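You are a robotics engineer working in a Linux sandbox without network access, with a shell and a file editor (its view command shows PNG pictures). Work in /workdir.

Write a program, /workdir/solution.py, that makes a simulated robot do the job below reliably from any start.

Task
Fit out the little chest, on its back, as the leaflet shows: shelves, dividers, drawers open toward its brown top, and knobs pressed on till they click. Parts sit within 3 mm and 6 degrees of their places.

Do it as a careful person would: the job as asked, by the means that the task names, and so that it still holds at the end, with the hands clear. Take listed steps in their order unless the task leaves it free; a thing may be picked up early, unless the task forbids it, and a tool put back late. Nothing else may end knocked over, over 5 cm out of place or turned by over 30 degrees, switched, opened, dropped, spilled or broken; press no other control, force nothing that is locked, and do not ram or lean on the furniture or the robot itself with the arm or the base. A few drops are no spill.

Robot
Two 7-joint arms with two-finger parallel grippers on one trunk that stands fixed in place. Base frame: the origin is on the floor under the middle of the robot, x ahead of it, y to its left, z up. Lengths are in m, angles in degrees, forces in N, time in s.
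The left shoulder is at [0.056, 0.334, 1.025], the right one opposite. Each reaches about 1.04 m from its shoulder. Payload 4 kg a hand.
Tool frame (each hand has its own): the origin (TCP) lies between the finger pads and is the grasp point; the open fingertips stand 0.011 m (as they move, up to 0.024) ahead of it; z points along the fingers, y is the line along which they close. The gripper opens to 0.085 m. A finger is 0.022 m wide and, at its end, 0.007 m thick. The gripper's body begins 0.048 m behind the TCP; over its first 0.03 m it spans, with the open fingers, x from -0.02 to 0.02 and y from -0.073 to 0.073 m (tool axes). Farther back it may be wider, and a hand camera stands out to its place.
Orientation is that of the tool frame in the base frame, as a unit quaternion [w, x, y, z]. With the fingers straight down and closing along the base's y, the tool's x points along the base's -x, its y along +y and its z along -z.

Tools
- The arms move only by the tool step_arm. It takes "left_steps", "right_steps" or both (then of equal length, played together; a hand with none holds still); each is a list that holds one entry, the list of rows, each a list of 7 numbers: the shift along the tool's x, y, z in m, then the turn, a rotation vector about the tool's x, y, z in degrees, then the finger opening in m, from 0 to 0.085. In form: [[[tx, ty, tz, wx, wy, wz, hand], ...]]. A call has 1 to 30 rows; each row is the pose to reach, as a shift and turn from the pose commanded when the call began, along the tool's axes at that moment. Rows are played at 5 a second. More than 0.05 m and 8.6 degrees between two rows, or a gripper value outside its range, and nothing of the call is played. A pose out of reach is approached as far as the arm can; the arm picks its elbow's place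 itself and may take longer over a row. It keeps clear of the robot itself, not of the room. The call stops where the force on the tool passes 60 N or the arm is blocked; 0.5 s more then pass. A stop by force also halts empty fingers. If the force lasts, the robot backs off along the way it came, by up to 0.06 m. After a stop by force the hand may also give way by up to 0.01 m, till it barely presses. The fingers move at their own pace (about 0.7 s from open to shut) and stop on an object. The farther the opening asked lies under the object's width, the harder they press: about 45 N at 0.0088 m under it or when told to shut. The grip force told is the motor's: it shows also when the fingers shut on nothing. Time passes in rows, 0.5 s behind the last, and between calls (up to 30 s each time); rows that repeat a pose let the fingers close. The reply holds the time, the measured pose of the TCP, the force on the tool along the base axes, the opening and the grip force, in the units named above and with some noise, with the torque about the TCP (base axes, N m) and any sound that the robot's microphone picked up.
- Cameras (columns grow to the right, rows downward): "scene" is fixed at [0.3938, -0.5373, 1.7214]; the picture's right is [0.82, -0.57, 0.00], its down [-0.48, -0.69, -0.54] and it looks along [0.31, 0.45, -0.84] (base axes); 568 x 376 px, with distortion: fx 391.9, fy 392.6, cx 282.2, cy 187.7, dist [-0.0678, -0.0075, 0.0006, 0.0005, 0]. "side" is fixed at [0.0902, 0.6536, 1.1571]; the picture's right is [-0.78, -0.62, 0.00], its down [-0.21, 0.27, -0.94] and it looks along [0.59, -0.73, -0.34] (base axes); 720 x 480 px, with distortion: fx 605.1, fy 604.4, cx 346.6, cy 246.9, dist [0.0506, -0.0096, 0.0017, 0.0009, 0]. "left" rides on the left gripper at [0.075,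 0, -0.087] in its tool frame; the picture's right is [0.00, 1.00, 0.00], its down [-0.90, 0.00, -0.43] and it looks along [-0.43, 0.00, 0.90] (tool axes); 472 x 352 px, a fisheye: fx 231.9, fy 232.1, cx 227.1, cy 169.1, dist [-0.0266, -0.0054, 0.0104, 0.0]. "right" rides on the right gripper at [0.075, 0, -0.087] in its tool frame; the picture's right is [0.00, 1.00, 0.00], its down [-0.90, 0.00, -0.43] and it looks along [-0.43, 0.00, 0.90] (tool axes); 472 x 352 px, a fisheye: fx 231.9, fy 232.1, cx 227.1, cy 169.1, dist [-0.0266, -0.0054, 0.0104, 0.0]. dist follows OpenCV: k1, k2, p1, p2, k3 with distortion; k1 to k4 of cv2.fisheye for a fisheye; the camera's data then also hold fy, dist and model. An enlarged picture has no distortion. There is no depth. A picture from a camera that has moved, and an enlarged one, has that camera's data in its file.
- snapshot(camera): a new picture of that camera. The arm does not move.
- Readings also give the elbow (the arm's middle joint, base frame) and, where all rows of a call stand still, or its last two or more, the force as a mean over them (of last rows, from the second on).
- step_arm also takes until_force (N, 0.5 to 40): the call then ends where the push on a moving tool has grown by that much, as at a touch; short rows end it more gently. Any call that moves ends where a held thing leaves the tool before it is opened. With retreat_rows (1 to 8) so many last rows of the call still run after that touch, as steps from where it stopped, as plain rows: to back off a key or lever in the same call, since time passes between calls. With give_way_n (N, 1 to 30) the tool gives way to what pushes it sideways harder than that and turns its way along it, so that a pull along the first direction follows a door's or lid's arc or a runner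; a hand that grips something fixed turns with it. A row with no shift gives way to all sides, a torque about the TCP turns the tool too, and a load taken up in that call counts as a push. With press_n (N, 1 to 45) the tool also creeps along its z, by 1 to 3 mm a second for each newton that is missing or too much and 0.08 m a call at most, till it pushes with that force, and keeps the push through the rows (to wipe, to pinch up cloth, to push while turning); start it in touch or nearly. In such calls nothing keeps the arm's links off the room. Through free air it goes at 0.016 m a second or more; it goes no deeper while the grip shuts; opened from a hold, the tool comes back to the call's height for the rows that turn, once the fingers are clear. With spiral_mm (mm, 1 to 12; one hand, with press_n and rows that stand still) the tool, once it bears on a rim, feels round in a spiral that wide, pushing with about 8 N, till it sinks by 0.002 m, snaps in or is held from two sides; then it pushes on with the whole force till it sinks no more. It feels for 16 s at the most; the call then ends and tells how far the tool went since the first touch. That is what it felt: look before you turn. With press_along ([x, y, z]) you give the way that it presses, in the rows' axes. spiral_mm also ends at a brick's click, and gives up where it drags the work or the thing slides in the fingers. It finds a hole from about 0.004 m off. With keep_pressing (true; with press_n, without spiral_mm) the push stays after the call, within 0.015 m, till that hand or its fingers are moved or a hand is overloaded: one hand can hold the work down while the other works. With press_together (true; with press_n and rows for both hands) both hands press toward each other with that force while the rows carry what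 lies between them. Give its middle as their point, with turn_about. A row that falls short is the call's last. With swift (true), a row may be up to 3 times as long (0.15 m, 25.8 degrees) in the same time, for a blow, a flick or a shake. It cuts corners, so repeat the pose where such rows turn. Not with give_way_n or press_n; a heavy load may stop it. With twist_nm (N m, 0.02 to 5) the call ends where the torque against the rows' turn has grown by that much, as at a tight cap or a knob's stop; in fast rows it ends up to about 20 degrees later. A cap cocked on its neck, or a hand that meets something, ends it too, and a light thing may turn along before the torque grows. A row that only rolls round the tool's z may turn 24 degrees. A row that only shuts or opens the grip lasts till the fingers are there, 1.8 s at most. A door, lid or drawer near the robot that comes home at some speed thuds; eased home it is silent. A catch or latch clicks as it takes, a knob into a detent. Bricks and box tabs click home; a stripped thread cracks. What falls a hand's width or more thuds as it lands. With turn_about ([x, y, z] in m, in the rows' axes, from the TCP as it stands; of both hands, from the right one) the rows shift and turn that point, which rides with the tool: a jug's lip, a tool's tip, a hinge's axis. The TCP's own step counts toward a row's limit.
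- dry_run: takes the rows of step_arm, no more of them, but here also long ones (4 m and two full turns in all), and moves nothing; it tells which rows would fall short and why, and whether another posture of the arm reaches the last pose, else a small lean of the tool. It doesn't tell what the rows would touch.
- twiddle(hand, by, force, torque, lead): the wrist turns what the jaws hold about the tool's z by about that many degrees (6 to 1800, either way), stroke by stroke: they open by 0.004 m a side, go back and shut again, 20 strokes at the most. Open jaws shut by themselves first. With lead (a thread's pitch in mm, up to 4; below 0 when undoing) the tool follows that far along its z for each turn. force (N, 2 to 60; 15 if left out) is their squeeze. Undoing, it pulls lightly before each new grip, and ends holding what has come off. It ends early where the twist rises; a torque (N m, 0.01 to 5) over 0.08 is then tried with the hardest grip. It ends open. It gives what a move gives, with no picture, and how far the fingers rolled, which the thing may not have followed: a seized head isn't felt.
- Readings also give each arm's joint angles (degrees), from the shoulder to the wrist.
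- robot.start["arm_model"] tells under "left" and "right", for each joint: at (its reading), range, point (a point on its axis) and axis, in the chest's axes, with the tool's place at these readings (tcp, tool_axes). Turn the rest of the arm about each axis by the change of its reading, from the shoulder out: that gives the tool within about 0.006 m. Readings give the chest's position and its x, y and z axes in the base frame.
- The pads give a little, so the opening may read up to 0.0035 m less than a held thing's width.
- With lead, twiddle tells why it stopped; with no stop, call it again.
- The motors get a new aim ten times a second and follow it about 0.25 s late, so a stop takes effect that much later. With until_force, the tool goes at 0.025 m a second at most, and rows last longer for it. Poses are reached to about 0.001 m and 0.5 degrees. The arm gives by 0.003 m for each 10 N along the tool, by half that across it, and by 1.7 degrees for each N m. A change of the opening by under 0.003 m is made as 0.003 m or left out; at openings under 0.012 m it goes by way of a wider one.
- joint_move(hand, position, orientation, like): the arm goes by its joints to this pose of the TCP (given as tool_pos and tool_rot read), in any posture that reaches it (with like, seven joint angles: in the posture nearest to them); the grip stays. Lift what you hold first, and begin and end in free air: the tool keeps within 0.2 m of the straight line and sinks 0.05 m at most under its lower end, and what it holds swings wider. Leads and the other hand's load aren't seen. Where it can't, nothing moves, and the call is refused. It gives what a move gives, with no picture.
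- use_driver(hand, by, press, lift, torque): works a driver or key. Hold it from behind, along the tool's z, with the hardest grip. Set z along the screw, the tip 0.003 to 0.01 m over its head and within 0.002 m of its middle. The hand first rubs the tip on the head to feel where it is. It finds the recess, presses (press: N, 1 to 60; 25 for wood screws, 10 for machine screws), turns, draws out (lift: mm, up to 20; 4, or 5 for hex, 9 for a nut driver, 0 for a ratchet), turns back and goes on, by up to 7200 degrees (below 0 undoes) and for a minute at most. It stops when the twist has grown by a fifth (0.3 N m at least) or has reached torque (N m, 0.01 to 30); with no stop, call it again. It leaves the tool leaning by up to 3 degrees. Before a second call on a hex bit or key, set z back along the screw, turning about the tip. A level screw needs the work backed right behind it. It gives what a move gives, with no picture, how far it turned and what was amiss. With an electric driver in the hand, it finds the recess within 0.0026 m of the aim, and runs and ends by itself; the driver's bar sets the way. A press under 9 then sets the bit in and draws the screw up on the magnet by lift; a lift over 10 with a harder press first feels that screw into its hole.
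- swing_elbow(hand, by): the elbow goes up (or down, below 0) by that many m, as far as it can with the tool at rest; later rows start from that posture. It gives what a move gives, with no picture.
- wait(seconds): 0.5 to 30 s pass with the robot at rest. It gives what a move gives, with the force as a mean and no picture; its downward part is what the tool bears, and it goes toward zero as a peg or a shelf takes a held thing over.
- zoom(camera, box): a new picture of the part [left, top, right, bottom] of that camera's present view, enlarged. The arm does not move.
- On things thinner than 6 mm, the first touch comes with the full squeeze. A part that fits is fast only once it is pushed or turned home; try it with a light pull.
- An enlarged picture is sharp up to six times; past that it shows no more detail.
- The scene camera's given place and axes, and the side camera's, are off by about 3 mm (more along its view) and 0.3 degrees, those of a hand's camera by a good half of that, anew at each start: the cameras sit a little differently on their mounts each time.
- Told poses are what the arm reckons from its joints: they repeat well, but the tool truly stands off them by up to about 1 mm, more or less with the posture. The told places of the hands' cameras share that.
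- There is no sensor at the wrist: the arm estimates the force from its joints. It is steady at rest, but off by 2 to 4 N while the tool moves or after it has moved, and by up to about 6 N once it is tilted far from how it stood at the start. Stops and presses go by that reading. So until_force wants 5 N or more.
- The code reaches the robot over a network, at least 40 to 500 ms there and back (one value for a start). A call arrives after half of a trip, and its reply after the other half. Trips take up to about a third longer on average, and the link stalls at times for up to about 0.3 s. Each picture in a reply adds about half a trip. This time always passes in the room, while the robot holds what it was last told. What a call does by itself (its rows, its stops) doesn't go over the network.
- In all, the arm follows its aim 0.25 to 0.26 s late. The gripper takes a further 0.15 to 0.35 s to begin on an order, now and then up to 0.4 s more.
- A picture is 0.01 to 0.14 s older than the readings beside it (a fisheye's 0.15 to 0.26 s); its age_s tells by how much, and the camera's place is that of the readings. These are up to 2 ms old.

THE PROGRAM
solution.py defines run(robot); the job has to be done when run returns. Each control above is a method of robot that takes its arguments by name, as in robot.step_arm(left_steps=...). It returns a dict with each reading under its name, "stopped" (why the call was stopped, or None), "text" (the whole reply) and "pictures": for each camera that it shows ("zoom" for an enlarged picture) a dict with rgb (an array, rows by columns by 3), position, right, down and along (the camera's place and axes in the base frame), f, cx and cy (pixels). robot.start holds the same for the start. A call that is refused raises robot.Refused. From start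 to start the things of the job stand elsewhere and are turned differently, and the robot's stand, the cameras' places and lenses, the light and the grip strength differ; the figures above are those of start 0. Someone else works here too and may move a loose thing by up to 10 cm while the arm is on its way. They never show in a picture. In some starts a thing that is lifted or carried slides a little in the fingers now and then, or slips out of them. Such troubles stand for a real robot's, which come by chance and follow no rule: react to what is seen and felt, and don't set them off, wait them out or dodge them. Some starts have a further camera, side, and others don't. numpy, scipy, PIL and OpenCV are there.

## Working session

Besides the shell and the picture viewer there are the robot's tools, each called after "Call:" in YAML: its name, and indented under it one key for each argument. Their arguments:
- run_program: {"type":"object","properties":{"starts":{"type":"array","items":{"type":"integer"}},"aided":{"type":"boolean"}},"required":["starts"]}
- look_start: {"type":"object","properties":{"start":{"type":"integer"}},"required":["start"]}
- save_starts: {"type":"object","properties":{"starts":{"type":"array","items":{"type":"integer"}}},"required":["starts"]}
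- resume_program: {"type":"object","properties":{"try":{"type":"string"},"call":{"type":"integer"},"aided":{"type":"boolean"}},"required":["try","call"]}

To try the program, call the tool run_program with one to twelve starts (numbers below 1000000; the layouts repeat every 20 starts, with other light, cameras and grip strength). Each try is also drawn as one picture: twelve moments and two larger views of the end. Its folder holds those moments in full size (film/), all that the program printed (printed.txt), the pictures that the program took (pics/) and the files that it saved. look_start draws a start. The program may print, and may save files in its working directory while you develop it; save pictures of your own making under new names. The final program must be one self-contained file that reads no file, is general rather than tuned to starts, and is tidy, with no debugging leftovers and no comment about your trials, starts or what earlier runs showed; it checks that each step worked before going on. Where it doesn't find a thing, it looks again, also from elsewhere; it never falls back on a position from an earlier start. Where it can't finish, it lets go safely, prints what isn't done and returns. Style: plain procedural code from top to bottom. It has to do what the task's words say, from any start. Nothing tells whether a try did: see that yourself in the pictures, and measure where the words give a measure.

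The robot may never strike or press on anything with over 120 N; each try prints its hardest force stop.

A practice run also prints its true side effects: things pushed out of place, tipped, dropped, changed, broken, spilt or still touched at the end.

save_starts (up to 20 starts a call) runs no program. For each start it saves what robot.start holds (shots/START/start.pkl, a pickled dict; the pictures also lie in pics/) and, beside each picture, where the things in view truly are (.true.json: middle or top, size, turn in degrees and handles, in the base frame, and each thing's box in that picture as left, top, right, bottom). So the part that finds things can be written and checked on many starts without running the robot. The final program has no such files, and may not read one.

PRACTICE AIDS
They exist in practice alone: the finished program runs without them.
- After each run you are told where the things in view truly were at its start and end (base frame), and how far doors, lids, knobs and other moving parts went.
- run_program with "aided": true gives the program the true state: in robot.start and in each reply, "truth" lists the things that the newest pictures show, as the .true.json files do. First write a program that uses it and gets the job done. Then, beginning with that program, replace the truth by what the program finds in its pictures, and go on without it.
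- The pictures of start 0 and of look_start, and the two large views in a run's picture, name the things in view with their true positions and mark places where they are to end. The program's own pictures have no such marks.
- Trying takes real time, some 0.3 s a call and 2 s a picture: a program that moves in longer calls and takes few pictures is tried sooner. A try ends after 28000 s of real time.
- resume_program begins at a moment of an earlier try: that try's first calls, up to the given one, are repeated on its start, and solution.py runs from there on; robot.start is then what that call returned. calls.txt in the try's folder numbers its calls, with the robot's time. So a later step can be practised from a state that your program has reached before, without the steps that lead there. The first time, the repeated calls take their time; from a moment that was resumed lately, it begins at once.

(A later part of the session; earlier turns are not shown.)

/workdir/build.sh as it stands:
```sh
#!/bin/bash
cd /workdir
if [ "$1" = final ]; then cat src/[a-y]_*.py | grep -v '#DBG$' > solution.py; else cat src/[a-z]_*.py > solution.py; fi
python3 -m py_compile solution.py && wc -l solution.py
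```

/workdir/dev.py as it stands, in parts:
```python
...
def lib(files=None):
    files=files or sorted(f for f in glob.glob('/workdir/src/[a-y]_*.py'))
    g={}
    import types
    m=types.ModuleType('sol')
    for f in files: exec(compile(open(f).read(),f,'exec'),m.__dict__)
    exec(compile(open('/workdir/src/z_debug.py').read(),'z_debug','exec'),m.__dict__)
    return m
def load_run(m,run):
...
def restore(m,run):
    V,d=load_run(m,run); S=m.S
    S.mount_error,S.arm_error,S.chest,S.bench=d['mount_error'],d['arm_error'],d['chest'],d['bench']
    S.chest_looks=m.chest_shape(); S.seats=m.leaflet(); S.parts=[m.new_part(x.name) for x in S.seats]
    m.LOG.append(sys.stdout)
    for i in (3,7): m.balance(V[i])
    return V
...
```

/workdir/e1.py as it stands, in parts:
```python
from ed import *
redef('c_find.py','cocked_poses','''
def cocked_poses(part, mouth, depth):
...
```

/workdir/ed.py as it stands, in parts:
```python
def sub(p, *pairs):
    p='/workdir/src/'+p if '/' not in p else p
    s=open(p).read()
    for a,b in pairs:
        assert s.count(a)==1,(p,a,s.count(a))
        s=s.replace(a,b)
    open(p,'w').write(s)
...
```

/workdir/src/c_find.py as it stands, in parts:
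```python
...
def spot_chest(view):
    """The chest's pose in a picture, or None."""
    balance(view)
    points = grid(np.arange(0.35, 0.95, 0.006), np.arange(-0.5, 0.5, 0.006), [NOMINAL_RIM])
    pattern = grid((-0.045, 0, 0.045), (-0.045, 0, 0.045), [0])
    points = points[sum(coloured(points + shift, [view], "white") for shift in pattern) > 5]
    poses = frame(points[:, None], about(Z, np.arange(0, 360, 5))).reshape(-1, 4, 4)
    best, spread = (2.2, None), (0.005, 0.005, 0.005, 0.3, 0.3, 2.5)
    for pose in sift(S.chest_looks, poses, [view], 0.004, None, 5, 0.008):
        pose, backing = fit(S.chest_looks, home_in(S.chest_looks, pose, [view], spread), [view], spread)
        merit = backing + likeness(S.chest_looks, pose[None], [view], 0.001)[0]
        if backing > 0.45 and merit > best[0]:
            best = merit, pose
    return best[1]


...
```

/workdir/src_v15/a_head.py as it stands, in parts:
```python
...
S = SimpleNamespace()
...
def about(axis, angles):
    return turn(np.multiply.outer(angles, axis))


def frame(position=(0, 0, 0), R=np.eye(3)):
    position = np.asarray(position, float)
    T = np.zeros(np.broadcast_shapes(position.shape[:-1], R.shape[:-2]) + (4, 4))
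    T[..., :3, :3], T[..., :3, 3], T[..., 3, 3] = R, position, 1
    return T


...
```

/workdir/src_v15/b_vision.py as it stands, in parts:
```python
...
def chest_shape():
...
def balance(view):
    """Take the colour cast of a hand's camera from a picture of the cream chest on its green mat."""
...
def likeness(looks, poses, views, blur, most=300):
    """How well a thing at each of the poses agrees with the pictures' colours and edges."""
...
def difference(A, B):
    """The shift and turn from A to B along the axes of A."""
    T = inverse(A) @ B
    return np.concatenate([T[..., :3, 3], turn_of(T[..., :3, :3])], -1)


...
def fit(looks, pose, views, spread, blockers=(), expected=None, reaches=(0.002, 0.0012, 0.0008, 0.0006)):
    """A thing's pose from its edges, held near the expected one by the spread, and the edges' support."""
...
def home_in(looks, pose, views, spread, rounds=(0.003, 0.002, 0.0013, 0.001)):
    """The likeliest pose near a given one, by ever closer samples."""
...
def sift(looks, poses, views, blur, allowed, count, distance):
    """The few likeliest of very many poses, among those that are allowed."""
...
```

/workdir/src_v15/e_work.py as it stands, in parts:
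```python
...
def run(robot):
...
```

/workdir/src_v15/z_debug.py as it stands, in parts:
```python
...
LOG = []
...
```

Call:
resume_program:
  try: "023_start4244"
  call: 159

```text
start 4244: the program ran to its end; ended at 1435 s after 721 calls; force stops 0; side effects: none; picture: runs/027_start4244/film.png
truly, at the start (base frame, m): chest shelf middle [0.765, 0.245, 0.794], turned -90.0 degrees; chest shelf middle [0.815, 0.245, 0.794], turned -90.0 degrees; chest divider middle [0.69, 0.235, 0.797], turned -90.0 degrees; chest divider middle [0.69, 0.19, 0.797], turned -90.0 degrees; chest divider middle [0.69, 0.145, 0.797], turned -90.0 degrees; red little drawer middle [0.711, -0.462, 0.794], turned -103.0 degrees; yellow little drawer middle [0.748, 0.373, 0.803], turned -148.0 degrees; blue little drawer middle [0.715, -0.17, 0.803], turned 0.0 degrees; green little drawer middle [0.793, -0.292, 0.803], turned -46.0 degrees; pink little drawer middle [0.62, -0.185, 0.803], turned -90.0 degrees; purple little drawer middle [0.866, -0.146, 0.802], turned 180.0 degrees; drawer knob middle [0.75, -0.377, 0.778], turned -30.0 degrees; drawer knob middle [0.619, -0.391, 0.778], turned 151.0 degrees; drawer knob middle [0.682, 0.373, 0.778], turned -165.0 degrees; drawer knob middle [0.63, 0.296, 0.778], turned -167.0 degrees; drawer knob middle [0.529, 0.272, 0.778], turned 12.0 degrees
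truly, at the end (base frame, m): chest shelf middle [0.655, 0.001, 0.806], turned -90.0 degrees; chest shelf middle [0.704, 0.0, 0.806], turned -90.0 degrees; chest divider middle [0.672, -0.299, 0.797], turned -90.0 degrees; chest divider middle [0.728, 0.028, 0.803], turned -90.0 degrees; chest divider middle [0.68, 0.001, 0.803], turned -90.0 degrees; red little drawer middle [0.711, -0.462, 0.794], turned -103.0 degrees; yellow little drawer middle [0.748, 0.373, 0.803], turned -148.0 degrees; blue little drawer middle [0.715, -0.17, 0.803], turned 0.0 degrees; green little drawer middle [0.793, -0.292, 0.803], turned -46.0 degrees; pink little drawer middle [0.62, -0.185, 0.803], turned -90.0 degrees; purple little drawer middle [0.867, -0.146, 0.801], turned 180.0 degrees; drawer knob middle [0.75, -0.377, 0.778], turned -30.0 degrees; drawer knob middle [0.619, -0.391, 0.778], turned 151.0 degrees; drawer knob middle [0.682, 0.373, 0.778], turned -165.0 degrees; drawer knob middle [0.63, 0.296, 0.778], turned -167.0 degrees; drawer knob middle [0.529, 0.272, 0.778], turned 12.0 degrees
divider False
Not done: divider, red, yellow, blue, green, pink, purple, knob, knob, knob, knob, knob, knob
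```

```bash
cd /workdir; grep -v " view \|  \. [lr] n[0-9]* \|chest left\|chest right" runs/027_start4244/log.txt | cut -c1-150 | awk '/hunt/{f=1} f' | head -110
```

```text
[ 42  385.3 c109.0] hunt 0.100 [0.7205, 0.1193, 0.8009] False v11 divider [748.7 123.2 772.4] [-89.9  -0.   90. ] [(0.2, 0.05), (0.25, 0.07), (0.08, 0
[ 45  403.7 c111.1] inspect divider [748.6 122.8 772.4] [-90.   -0.1  89.5] [(0.52, 1.16), (0.77, 1.44), (0.72, 1.42), (0.78, 1.44), (0.78, 1.44), (0.
[ 45  403.7 c118.6] JOB divider left cost 0 w56 tilt 25,25 STAGE [570.5 379.3 772.4] [ 90.   0. -30.]
[ 49  418.2 c118.6] take divider backing 0.78 moved (-0.32 -0.57 0.47 | -0.03 -0.20 -0.07) flat True
[ 59  432.7 c119.7] inspect divider [759.5 122.5 772.4] [-90.   -0.1  89.1] [(0.41, 0.83), (0.18, 0.56), (0.4, 0.98), (0.52, 0.41), (0.5, 0.38), (0.37
[ 59  432.7 c126.3] JOB divider left cost 0 w56 tilt 25,25 STAGE [570.5 379.3 772.4] [ 90.   0. -30.]
[ 63  445.4 c126.4] take divider backing 0.79 moved (-0.38 -0.27 0.33 | -0.02 -0.11 -0.05) flat True
[ 68  452.2 c126.5] REFUSED it found no way there; nothing moved
[ 71  459.0 c126.9]    hold divider backing 0.87 (-3.23 0.53 -0.31 | -0.47 -0.27 0.64)
[ 79  469.5 c127.9] inspect divider [571.6 379.6 772.4] [-90.   -0.  -29.9] [(0.41, 0.76), (0.19, 0.45), (0.22, 0.84), (0.16, 0.51), (0.44, 0.91), (0.
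[ 79  469.5 c135.5] JOB divider left cost 0 w42 tilt 0,90 PASS [631.5  27.3 802.8] [  0.    0.  179.9]
[ 83  485.3 c135.5] take divider backing 0.79 moved (0.81 1.15 -0.42 | -0.02 -0.02 0.02) flat True
[ 94  509.5 c135.7]    hold divider backing 0.81 (0.07 -0.78 -0.63 | 0.23 0.02 -0.01)
[ 96  510.6 c135.7]    hold divider backing 0.81 (0.05 -0.19 -0.52 | 0.06 0.01 -0.02)
[108  534.0 c135.9]    hold divider backing 0.81 (-0.20 0.92 0.11 | -0.03 0.09 -0.09)
[109  536.6 c136.0]    peck [0. 0. 0.] reached [ 0.   -0.17 -0.01  0.19 -0.05 -0.03]
[112  537.8 c136.1]    hold divider backing 0.78 (0.39 0.05 0.15 | 0.02 -0.15 -0.03)
[112  537.8 c136.1]    inside (0.48 0.17 44.16 | 0.20 -0.20 -0.07)
[114  542.4 c136.2]    peck [0. 0. 0.] reached [-0.22 -0.28  3.19  0.18  0.07 -0.15]
[115  544.2 c136.2]    peck [-0.59  0.38 -0.02] reached [-0.82  0.52  3.4   0.18  0.07 -0.15]
[116  546.0 c136.2]    peck [ 0.65 -0.91 -0.02] reached [ 0.49 -1.38  3.19  0.18  0.07 -0.15]
[117  547.8 c136.2]    peck [0.67 0.1  0.04] reached [ 0.38  0.22  3.29  0.18  0.07 -0.15]
[118  549.6 c136.2]    peck [-1.49 -0.7   0.01] reached [-1.52 -1.23  3.29 -0.04  0.07 -0.02]
[119  551.4 c136.2]    peck [ 1.14 -0.53  0.04] reached [ 0.68  0.02  3.19  0.18  0.07 -0.15]
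[120  553.2 c136.2]    peck [-1.83  1.05  0.03] reached [-1.05  0.85  3.49  0.07 -0.05 -0.02]
[121  555.0 c136.2]    peck [-0.26 -0.63  0.11] reached [-0.72 -0.55  3.29  0.06  0.07 -0.14]
[122  556.8 c136.2]    peck [1.5  1.21 0.03] reached [ 0.78  1.85  3.29  0.06  0.07 -0.14]
[123  558.6 c136.2]    peck [-0.79  1.12  0.02] reached [-0.62  1.22  3.19  0.18  0.07 -0.15]
[129  564.0 c136.4]    hold divider backing 0.81 (-0.17 -0.12 -0.13 | 0.03 0.09 -0.01)
[130  566.5 c136.4]    peck [0. 0. 0.] reached [-0.06  0.03 -0.53  0.22 -0.11 -0.22]
[133  567.7 c136.5]    hold divider backing 0.79 (-0.14 -0.04 0.31 | -0.00 -0.09 -0.00)
[133  567.7 c136.5]    inside (0.20 0.19 43.60 | 0.22 -0.19 -0.11)
[135  572.3 c136.6]    peck [0. 0. 0.] reached [-0.46 -0.6   3.18 -0.12  0.12 -0.08]
[136  574.1 c136.6]    peck [-0.31  0.25  0.  ] reached [-0.68 -0.25  3.17  0.11  0.01 -0.21]
[137  575.9 c136.6]    peck [ 0.11  0.43 -0.01] reached [-0.08 -0.15  3.17  0.11  0.01 -0.21]
[138  577.7 c136.6]    peck [-0.8   0.55 -0.  ] reached [-0.88  0.25  3.17  0.11  0.01 -0.21]
[139  579.5 c136.6]    peck [ 1.07  0.8  -0.01] reached [ 0.52  0.85  3.07  0.11  0.01 -0.21]
[140  581.3 c136.6]    peck [ 0.93 -1.19  0.  ] reached [ 0.72 -1.45  3.07  0.11  0.01 -0.21]
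[141  583.1 c136.6]    peck [-0.26  0.62  0.07] reached [-0.68  0.25  3.37  0.11  0.01 -0.21]
[142  584.9 c136.6]    peck [ 1.88 -1.   -0.02] reached [ 0.84 -0.72  3.38 -0.01  0.13 -0.2 ]
[143  586.7 c136.6]    peck [-1.48  1.06  0.07] reached [-0.98  0.75  3.27  0.11  0.01 -0.21]
[144  588.5 c136.6]    peck [-1.07  1.27  0.06] reached [-1.08  0.95  3.27  0.11  0.01 -0.21]
[149  595.9 c136.7]    hold divider backing 0.84 (0.21 0.13 -1.59 | 0.03 -0.15 -0.02)
[157  607.5 c137.7] inspect divider [ 670.5 -299.6  797.4] [ 0.  -0.   0.1] [(0.48, 0.79), (0.41, 0.76), (0.48, 0.79), (0.29, 0.64), (0.36, 0.76), (0.
[157  607.5 c138.0] JOB divider right cost 0 w6 tilt 8,8 seat [631.5  27.3 802.8] [  0.    0.  179.9]
[161  613.8 c138.1] take divider backing 0.82 moved (-0.15 0.91 -0.15 | 0.02 -0.03 0.03) flat True
[170  625.1 c138.3]    hold divider backing 0.80 (0.14 0.99 -0.29 | -0.09 0.01 -0.10)
[171  627.7 c138.3]    peck [0. 0. 0.] reached [ 0.29  0.16 -0.17 -0.08 -0.01  0.22]
[174  628.9 c138.5]    hold divider backing 0.79 (-0.08 -0.01 0.36 | -0.03 0.16 -0.01)
[174  628.9 c138.5]    inside (0.14 0.20 44.22 | -0.11 0.14 0.20)
[176  633.5 c138.5]    peck [0. 0. 0.] reached [-0.39 -0.25  3.43 -0.08 -0.01  0.22]
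[177  635.3 c138.5]    peck [ 0.52  0.39 -0.05] reached [ 0.32  0.62  3.33 -0.01 -0.01 -0.36]
[178  637.1 c138.5]    peck [-1.36  0.13 -0.02] reached [-0.98 -0.13  3.52 -0.23 -0.01 -0.23]
[179  638.9 c138.6]    peck [ 1.88 -1.   -0.02] reached [ 1.02 -0.75  3.33 -0.12 -0.01 -0.36]
[180  640.7 c138.6]    peck [ 1.28  0.47 -0.  ] reached [ 1.72  0.22  3.54 -0.01 -0.01 -0.36]
[181  642.5 c138.6]    peck [ 0.93 -1.19  0.  ] reached [ 0.92 -1.18  3.33 -0.01 -0.01 -0.36]
[182  644.3 c138.6]    peck [0.87 0.99 0.07] reached [ 0.32  1.02  3.33 -0.01 -0.01 -0.36]
[183  646.1 c138.6]    peck [0.88 0.52 0.09] reached [ 0.32  0.75  3.33 -0.12 -0.01 -0.36]
[184  647.9 c138.6]    peck [ 0.46 -1.31  0.03] reached [-0.08 -1.65  3.43 -0.12 -0.01 -0.36]
[185  649.7 c138.6]    peck [ 0.2  -0.77  0.1 ] reached [-0.08 -0.88  3.23  0.02 -0.01 -0.02]
[191  655.1 c138.8]    hold divider backing 0.79 (-0.12 0.06 -0.43 | 0.02 -0.32 -0.02)
[192  657.7 c138.8]    peck [0. 0. 0.] reached [ 0.33  0.14  0.1   0.01 -0.18 -0.1 ]
[195  658.9 c139.0]    hold divider backing 0.79 (0.26 -0.15 0.24 | 0.03 0.15 0.00)
[195  658.9 c139.0]    inside (-0.06 0.26 43.98 | 0.04 -0.02 -0.11)
[197  663.6 c139.0]    peck [0. 0. 0.] reached [-0.32 -0.06  3.3   0.01 -0.06 -0.1 ]
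[198  665.4 c139.1]    peck [ 0.43  0.54 -0.03] reached [ 0.17  0.04  3.3   0.01 -0.06 -0.1 ]
[199  667.1 c139.1]    peck [-0.55  0.71 -0.03] reached [-0.35  1.24  3.29  0.01 -0.18 -0.1 ]
[200  669.0 c139.1]    peck [-0.71 -0.85 -0.02] reached [-0.85 -1.27  3.39  0.01 -0.18 -0.1 ]
[201  670.7 c139.1]    peck [-0.8   0.55 -0.  ] reached [-1.03  0.73  3.3   0.01 -0.06 -0.1 ]
[202  672.5 c139.1]    peck [ 1.1  -0.63 -0.02] reached [ 0.47 -0.86  3.5   0.01 -0.06 -0.1 ]
[203  674.3 c139.1]    peck [ 0.15 -0.45  0.06] reached [-0.12 -0.44  3.2  -0.11 -0.06 -0.09]
[204  676.1 c139.1]    peck [ 1.28  0.47 -0.  ] reached [ 0.98  0.26  3.5  -0.12 -0.06 -0.21]
[205  677.9 c139.1]    peck [0.35 0.71 0.07] reached [ 0.17  0.74  3.3   0.01 -0.06 -0.1 ]
[206  679.7 c139.1]    peck [ 0.35 -1.32 -0.01] reached [ 0.18 -1.76  3.3   0.01 -0.06 -0.1 ]
[211  687.7 c139.2]    hold divider backing 0.84 (0.33 -0.05 -1.46 | 0.07 -0.24 -0.01)
[219  699.6 c140.3] inspect divider [ 671.  -301.1  797.4] [   0.2   -0.  -179.9] [(0.52, 0.85), (0.51, 0.86), (0.53, 0.81), (0.27, 0.63), (0.37, 0.89
[219  699.6 c140.6] JOB divider right cost 0 w6 tilt 8,8 seat [631.5  27.3 802.8] [  0.    0.  179.9]
[223  706.6 c140.6] take divider backing 0.83 moved (-0.34 -0.69 -0.14 | -0.16 -0.00 -0.05) flat True
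[232  717.2 c140.9]    hold divider backing 0.79 (-0.07 1.02 -1.18 | -0.10 0.06 -0.09)
[233  719.8 c140.9]    peck [0. 0. 0.] reached [-0.33  0.22  0.16 -0.1  -0.08  0.02]
[236  721.0 c141.1]    hold divider backing 0.81 (-0.45 -0.16 0.09 | -0.02 0.21 0.00)
[236  721.0 c141.1]    inside (-0.33 0.12 44.52 | -0.13 0.13 0.02)
[238  725.6 c141.1]    peck [0. 0. 0.] reached [-0.02  0.01  3.16 -0.1  -0.08  0.02]
[239  727.4 c141.1]    peck [ 0.43  0.54 -0.03] reached [ 0.28  0.11  3.07 -0.1  -0.08  0.02]
[240  729.2 c141.1]    peck [ 0.42 -0.78 -0.05] reached [ 0.68 -0.69  3.17 -0.1  -0.08  0.02]
[241  731.0 c141.1]    peck [-0.44  0.78 -0.08] reached [-0.82  1.01  3.16 -0.1  -0.08  0.02]
[242  732.8 c141.1]    peck [-0.42 -1.18 -0.09] reached [-0.69 -1.49  2.97 -0.1   0.04  0.02]
[243  734.6 c141.1]    peck [-0.42  0.55 -0.09] reached [-0.32  0.21  3.16 -0.1  -0.08  0.02]
[244  736.4 c141.1]    peck [-0.65 -0.84 -0.06] reached [-0.72 -1.39  2.96 -0.1  -0.08  0.02]
[245  738.1 c141.1]    peck [-0.99  0.69 -0.05] reached [-0.72  0.81  2.96 -0.1  -0.08  0.02]
[246  739.9 c141.2]    peck [ 0.86 -0.57 -0.06] reached [ 0.51 -0.79  2.97 -0.1   0.04  0.02]
[247  741.7 c141.2]    peck [-0.3  -0.33 -0.07] reached [-0.59 -0.87  3.07 -0.22  0.04  0.03]
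[253  747.1 c141.3]    hold divider backing 0.79 (0.64 -0.06 -0.08 | 0.04 -0.23 -0.01)
[254  749.8 c141.4]    peck [0. 0. 0.] reached [-0.18  0.52 -0.15 -0.08 -0.1   0.02]
[257  751.0 c141.5]    hold divider backing 0.79 (-0.15 0.34 -0.01 | 0.03 0.34 -0.04)
[257  751.0 c141.5]    inside (-0.14 0.39 44.06 | -0.06 0.24 -0.00)
[259  755.6 c141.5]    peck [0. 0. 0.] reached [-0.36  0.12  3.45 -0.09  0.01  0.02]
[260  757.4 c141.6]    peck [ 0.86 -0.57 -0.06] reached [ 0.55 -0.48  3.06 -0.09  0.01  0.02]
[261  759.1 c141.6]    peck [ 0.16  0.66 -0.05] reached [ 0.15  0.72  3.26 -0.09  0.01  0.02]
[262  761.0 c141.6]    peck [-0.29 -1.13 -0.05] reached [-0.78 -1.18  3.05 -0.08 -0.1   0.02]
[263  762.7 c141.6]    peck [ 0.51  0.13 -0.04] reached [ 0.05  0.02  3.16 -0.09  0.01  0.02]
[264  764.5 c141.6]    peck [ 0.29  0.97 -0.  ] reached [-0.36  1.12  3.45 -0.09  0.01  0.02]
[265  766.3 c141.6]    peck [ 0.42 -0.78 -0.05] reached [ 0.35 -0.98  3.36 -0.09  0.01  0.02]
[266  768.1 c141.6]    peck [-0.35  0.49 -0.09] reached [-0.65  0.62  3.25 -0.09  0.01  0.02]
[267  769.9 c141.6]    peck [-0.21 -0.36 -0.04] reached [-0.65 -0.38  3.05 -0.09  0.01  0.02]
[268  771.7 c141.6]    peck [ 0.11 -1.49 -0.09] reached [-0.25 -1.58  3.35 -0.09  0.01  0.02]
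[273  779.1 c141.7]    hold divider backing 0.83 (0.03 -0.38 -1.38 | 0.06 -0.42 0.03)
[281  791.2 c143.0] inspect divider [ 670.5 -301.8  797.4] [   0.2    0.  -179.7] [(0.27, 0.63), (0.52, 0.86), (0.53, 0.85), (0.27, 0.63), (0.41, 0.85
[281  791.2 c143.3] JOB divider right cost 0 w6 tilt 8,8 seat [631.5  27.3 802.8] [  0.    0.  179.9]
[285  798.1 c143.4] take divider backing 0.81 moved (-0.32 -0.89 -0.13 | -0.18 -0.02 -0.06) flat True
```

```bash
cd /workdir && cat > fliptest.py <<'EOF'
from dev import *
import os
from multiprocessing import Pool
def work(run):
    m=lib(); S=m.S
    try: V=restore(m,run)
    except Exception as e: return run+' '+repr(e)
    m.LOG[:]=[open(os.devnull,'w')]
    true=m.frame(S.chest[:3,3]); out=[]
    for i in (0,1,3,5,6,8,10):
        v=V[i]; m.balance(v); r=[]
        for yaw in (0,180):
            p=true@m.frame(R=m.about(m.Z,yaw)); sp=(0.003,0.003,0.003,.3,.3,.5)
            p,b=m.fit(S.chest_looks,p,[v],sp); r.append((b,m.likeness(S.chest_looks,p[None],[v],0.001)[0]))
        out.append((r[0][0]-r[1][0],r[0][1]-r[1][1]))
    out=np.array(out)
    return '%s yaw %4.0f first %+.2f %+.2f | rest backing %+.2f (min %+.2f) like %+.2f (min %+.2f)'%(run,np.degrees(np.arctan2(S.chest[1,0],S.chest[0,0])),*out[0],out[1:,0].mean(),out[1:,0].min(),out[1:,1].mean(),out[1:,1].min())
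runs=sorted(r.split('/')[1] for r in glob.glob('runs/0[12]*/views.pkl'))
runs=[r for r in runs if int(r[:3]) in (13,15,18,21,22,25,27)]
with Pool(2) as p: print('\n'.join(p.map(work,runs,1)))
EOF
time python3 fliptest.py
```

```text
013_start60 yaw    0 first +0.11 +1.22 | rest backing +0.09 (min +0.05) like +0.80 (min +0.50)
013_start63 yaw    0 first +0.11 +0.54 | rest backing +0.09 (min +0.05) like +1.06 (min +0.50)
013_start64 yaw    0 first +0.12 +1.09 | rest backing +0.09 (min +0.05) like +0.80 (min +0.45)
013_start67 yaw    0 first +0.11 +1.12 | rest backing +0.09 (min +0.05) like +0.80 (min +0.49)
013_start70 yaw   -0 first +0.11 +1.28 | rest backing +0.09 (min +0.05) like +0.96 (min +0.53)
013_start71 yaw   -0 first +0.11 +1.29 | rest backing +0.09 (min +0.05) like +0.82 (min +0.50)
013_start74 yaw    0 first +0.11 +0.60 | rest backing +0.09 (min +0.05) like +0.92 (min +0.50)
013_start75 yaw    0 first +0.11 +0.39 | rest backing +0.09 (min +0.05) like +0.87 (min +0.44)
013_start77 yaw    0 first +0.11 +1.14 | rest backing +0.09 (min +0.05) like +0.90 (min +0.50)
013_start79 yaw   -0 first +0.11 +1.18 | rest backing +0.09 (min +0.05) like +0.82 (min +0.53)
015_start100 yaw    0 first +0.12 +1.22 | rest backing +0.09 (min +0.05) like +0.82 (min +0.51)
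015_start102 yaw    0 first +0.11 +1.20 | rest backing +0.09 (min +0.05) like +0.97 (min +0.52)
015_start103 yaw    0 first +0.11 +0.54 | rest backing +0.09 (min +0.05) like +1.08 (min +0.51)
015_start105 yaw   -0 first +0.11 +1.12 | rest backing +0.09 (min +0.05) like +0.93 (min +0.51)
015_start108 yaw    0 first +0.12 +1.24 | rest backing +0.09 (min +0.05) like +0.94 (min +0.47)
015_start109 yaw    0 first +0.11 +1.22 | rest backing +0.09 (min +0.05) like +0.82 (min +0.51)
015_start111 yaw   -0 first +0.12 +1.20 | rest backing +0.09 (min +0.05) like +0.82 (min +0.51)
015_start113 yaw    0 first +0.11 +0.40 | rest backing +0.09 (min +0.05) like +0.95 (min +0.52)
015_start114 yaw   -0 first +0.11 +0.89 | rest backing +0.09 (min +0.05) like +0.95 (min +0.46)
015_start116 yaw    0 first +0.11 +0.38 | rest backing +0.09 (min +0.05) like +0.93 (min +0.51)
015_start118 yaw    0 first +0.11 +1.21 | rest backing +0.09 (min +0.05) like +0.80 (min +0.45)
015_start119 yaw    0 first +0.11 +1.17 | rest backing +0.09 (min +0.05) like +0.81 (min +0.52)
018_start120 yaw    0 first +0.11 +1.07 | rest backing +0.09 (min +0.05) like +0.81 (min +0.50)
018_start121 yaw    0 first +0.11 +1.05 | rest backing +0.09 (min +0.05) like +0.80 (min +0.48)
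018_start122 yaw   -0 first +0.11 +0.71 | rest backing +0.09 (min +0.05) like +0.95 (min +0.53)
018_start124 yaw   -0 first +0.11 +1.22 | rest backing +0.09 (min +0.05) like +0.83 (min +0.53)
018_start125 yaw    0 first +0.11 +1.33 | rest backing +0.09 (min +0.05) like +0.92 (min +0.46)
018_start126 yaw    0 first +0.11 +0.54 | rest backing +0.09 (min +0.05) like +1.05 (min +0.47)
018_start127 yaw   -0 first +0.11 +1.14 | rest backing +0.09 (min +0.05) like +0.79 (min +0.49)
018_start130 yaw   -0 first +0.11 +1.26 | rest backing +0.09 (min +0.05) like +0.94 (min +0.51)
018_start132 yaw    0 first +0.11 +0.96 | rest backing +0.09 (min +0.05) like +0.82 (min +0.51)
018_start134 yaw    0 first +0.12 +0.53 | rest backing +0.09 (min +0.04) like +0.94 (min +0.50)
018_start135 yaw   -0 first +0.11 +1.24 | rest backing +0.09 (min +0.05) like +0.96 (min +0.57)
018_start137 yaw    0 first +0.11 +1.22 | rest backing +0.09 (min +0.05) like +0.94 (min +0.53)
021_start4208 yaw   -0 first +0.11 +1.15 | rest backing +0.09 (min +0.05) like +0.95 (min +0.51)
022_start4223 yaw   -0 first +0.11 +0.56 | rest backing +0.09 (min +0.05) like +1.08 (min +0.55)
022_start4225 yaw   -0 first +0.12 +0.54 | rest backing +0.09 (min +0.05) like +0.91 (min +0.47)
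022_start4227 yaw   -0 first +0.12 +1.17 | rest backing +0.09 (min +0.05) like +0.80 (min +0.49)
022_start4228 yaw   -0 first +0.11 +0.62 | rest backing +0.09 (min +0.06) like +0.96 (min +0.53)
022_start4229 yaw    0 first +0.11 +1.34 | rest backing +0.09 (min +0.05) like +0.85 (min +0.53)
022_start4230 yaw   -0 first +0.11 +1.27 | rest backing +0.09 (min +0.05) like +0.91 (min +0.51)
022_start4231 yaw   -0 first +0.11 +1.33 | rest backing +0.09 (min +0.05) like +0.79 (min +0.47)
022_start4232 yaw   -0 first +0.11 +1.35 | rest backing +0.09 (min +0.05) like +0.84 (min +0.51)
022_start4234 yaw   -0 first +0.11 +1.14 | rest backing +0.09 (min +0.05) like +0.96 (min +0.54)
022_start4238 yaw    0 first +0.11 +1.23 | rest backing +0.09 (min +0.05) like +0.81 (min +0.52)
025_start4244 yaw  180 first +0.04 +1.01 | rest backing +0.04 (min -0.00) like +0.77 (min +0.46)
027_start4244 yaw  180 first +0.04 +1.02 | rest backing +0.04 (min -0.01) like +0.77 (min +0.46)
real	0m54.952s
user	1m33.678s
sys	0m5.334s
```

```bash
cd /workdir && rm src/z_resume.py.bak 2>/dev/null; mv src/z_resume.py z_resume_4244.py; python3 - <<'EOF'
from ed import *
sub('c_find.py',('''    for pose in sift(S.chest_looks, poses, [view], 0.004, None, 5, 0.008):
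        pose, backing = fit(S.chest_looks, home_in(S.chest_looks, pose, [view], spread), [view], spread)
''','''    for pose, yaw in product(sift(S.chest_looks, poses, [view], 0.004, None, 5, 0.008), (0, 180)):
        pose = home_in(S.chest_looks, pose @ frame(R=about(Z, yaw)), [view], spread)
        pose, backing = fit(S.chest_looks, pose, [view], spread)
'''))
EOF
cat > spottest.py <<'EOF'
from dev import *
import os
from multiprocessing import Pool
def work(run):
    m=lib(); S=m.S; V,d=load_run(m,run); S.chest_looks=m.chest_shape(); m.LOG[:]=[open(os.devnull,'w')]
    t=time.process_time(); p=m.spot_chest(V[0])
    return '%s %s %.1fs'%(run[-9:],p is not None and np.round(m.difference(m.frame(d['chest'][:3,3]),p)*(1000,1000,1000,1,1,1),0).astype(int).tolist(),time.process_time()-t)
runs=sorted(r.split('/')[1] for r in glob.glob('runs/0[12]*/views.pkl'))
runs=[r for r in runs if int(r[:3]) in (13,15,18,22,25,27)]
with Pool(2) as p: print('; '.join(p.map(work,runs,1)))
EOF
time python3 spottest.py; cat stocktest.py
(python3 regress.py 015_start100 015_start108 015_start109 015_start118 018_start120 018_start121 018_start122 018_start124 013_start63 013_start64 013_start67 > r1.txt 2>&1 &) ; (python3 regress.py 018_start125 018_start127 018_start130 018_start132 018_start134 018_start135 018_start137 021_start4208 022_start4227 022_start4232 013_start70 013_start71 > r2.txt 2>&1 &); sleep 330; cat r1.txt r2.txt
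```

```text
3_start60 [1, -1, -3, 0, 0, 0] 0.7s; 3_start63 [4, -2, -4, 0, 0, 0] 0.9s; 3_start64 [-1, 0, -1, 0, 0, 0] 0.6s; 3_start67 [-2, 1, -1, 0, 0, 0] 0.6s; 3_start70 [-2, -5, 3, 0, 0, 0] 0.8s; 3_start71 [2, 2, -2, 0, 0, 0] 0.7s; 3_start74 [1, 3, -1, 0, 0, 0] 0.6s; 3_start75 [1, 2, -1, 0, 0, 0] 0.8s; 3_start77 [1, -2, 0, 0, 0, 0] 0.7s; 3_start79 [-2, 0, 1, 0, 0, 0] 0.6s; _start100 [1, -2, 0, 0, 0, 0] 0.7s; _start102 [-3, -2, -2, 0, 0, 0] 0.8s; _start103 [1, 1, 1, 0, 0, 0] 0.8s; _start105 [0, -1, -2, 0, 0, 0] 0.7s; _start108 [0, 0, 1, 0, 0, 0] 0.6s; _start109 [-1, 0, -1, 0, 0, 0] 0.8s; _start111 [1, -2, -4, 0, 0, 0] 0.7s; _start113 [1, 2, -3, 0, 0, 0] 1.0s; _start114 [-1, -1, 1, 0, 0, 0] 0.8s; _start116 [1, -2, -1, 0, 0, 0] 0.9s; _start118 [-2, -2, 1, 0, 0, 0] 0.7s; _start119 [-2, -3, 0, 0, 0, 0] 0.6s; _start120 [2, 0, -1, 0, 0, 0] 0.7s; _start121 [-1, -1, 2, 0, 0, 0] 0.6s; _start122 [1, 1, -1, 0, 0, 0] 0.8s; _start124 [2, -1, 0, 0, 0, 0] 0.7s; _start125 [-2, -1, -1, 0, 0, 0] 1.0s; _start126 [1, -1, -2, 0, 0, 0] 1.0s; _start127 [-1, 2, -2, 0, 0, 0] 0.7s; _start130 [-2, 0, -3, 0, 0, 0] 0.8s; _start132 [1, 0, 3, 0, 0, 0] 0.8s; _start134 [-1, 0, -3, 0, 0, 0] 0.6s; _start135 [3, 0, 4, 0, 0, 0] 0.8s; _start137 [3, -1, -2, 0, 0, 0] 0.8s; start4223 [1, -2, 0, 0, 0, 0] 1.0s; start4225 [1, 1, 1, 0, 0, 0] 0.7s; start4227 [-3, 1, 2, 0, 0, 0] 0.6s; start4228 [-1, 1, 4, 0, 0, 0] 0.6s; start4229 [1, 0, 0, 0, 0, 0] 0.8s; start4230 [1, 0, 2, 0, 0, 0] 0.8s; start4231 [3, -3, -2, 0, 0, 0] 0.6s; start4232 [-1, 0, 1, 0, 0, 0] 0.7s; start4234 [1, 1, 2, 0, 0, 0] 0.6s; start4238 [0, -1, -1, 0, 0, 0] 0.6s; start4244 [3, 2, -2, 0, 0, 0] 0.6s; start4244 [4, 2, -2, 0, 0, 0] 0.6s
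from dev import *
import os,re
m=lib(); S=m.S
for run in sys.argv[1:]:
    run=run.split('/')[-1]; s=int(run.split('start')[1])%20
    V=restore(m,run); m.LOG[:]=[open(os.devnull,'w')]
    for i in (5,10): m.balance(V[i])
    at_view(m,V[11]); old=[p.pose for p in S.parts if p.name=='knob']
    for p in S.parts:
        if p.name=='knob': p.pose=None
    t=time.process_time()
    m.take_stock([V[i] for i in (0,2,4,7,9)],['knob'])
    T=np.array([t['centre'] for t in truth(s) if 'knob' in t['name']])
    def rep(P): return ''.join('-' if p is None else ('o' if p[2,2]>.9 else 'l') if np.linalg.norm(T[:,:2]-p[:2,3],axis=1).min()<.008 else '?' for p in P)
    print(run,len(T),rep(old),rep([p.pose for p in S.parts if p.name=='knob']),'%.0fs'%(time.process_time()-t),flush=True)
015_start100 =
015_start108 =
015_start109 ===
015_start118 =
018_start120 
   29 divider 0.1 was None now [730.1  85.5 850.8] ===
018_start121 ======
018_start125 ====
   152 knob 0.1 was [599.7  82.4 847.7] now [600.7  81.7 850.3] 
   155 knob 0.015 was None now [600.9  82.2 850.2] ==
   194 knob 0.13 was [832.3 -21.3 812.3] now None ==
   203 knob 0.2 was [833.8 190.7 829.2] now None 
   206 knob 0.015 was [841.3 217.2 843. ] now None =====
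   236 knob 0.015 was None now [601.   81.8 850. ] =
   242 knob 0.015 was None now [600.9  82.  850. ] ==
   251 knob 0.015 was None now [600.7  82.1 850.5] 
018_start127 ==
018_start130 =
real	0m42.478s
user	1m18.679s
sys	0m4.182s
```

```bash
cd /workdir && for i in $(seq 56); do pgrep -f regress.py >/dev/null || break; sleep 10; done; tail -n +7 r1.txt; echo; tail -n +11 r2.txt; pgrep -f regress.py | wc -l
```

```text
018_start121 ======
018_start122 ========
018_start124 ==
013_start63 =========
013_start64 ==
   46 divider 0.1 was None now [678.4 191.7 799.4] 
   49 divider 0.2 was [681.9 191.2 794.8] now [678.3 191.8 799.5] 
   53 divider 0.1 was None now [678.6 191.8 799.3] ====
   87 divider 0.2 was [680.7 191.  798.1] now [678.6 191.4 800. ] ====
013_start67 ========

018_start130 =
018_start132 =========
018_start134 =====
   68 red 0.015 was [683.2 105.8 843.5] now [685.  110.6 843.1] ======
018_start135 =
018_start137 ==
021_start4208 =
022_start4227 ==
022_start4232 =
013_start70 ======
013_start71 ==========
0
```

```bash
cd /workdir && ./build.sh final && cp -r src src_v16 && cp solution.py solution_final_v16.py && md5sum solution.py && grep -n "log\b\|log(\|DBG\|open(\|sys\." solution.py | head; python3 -m pyflakes solution.py 2>/dev/null | head; awk 'length>140' solution.py | wc -l
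```

```text
2166 solution.py
35c8bb9d49ba522d4d4bcc5cc0c72e06  solution.py
761:        across, down = (cv2.Sobel(np.log(shades(view) + 40), -1, k, 1 - k, scale=0.125) for k in (1, 0))
1191:        light.append(np.log(shades(view)[row, column].mean(1) + 10))
0
```

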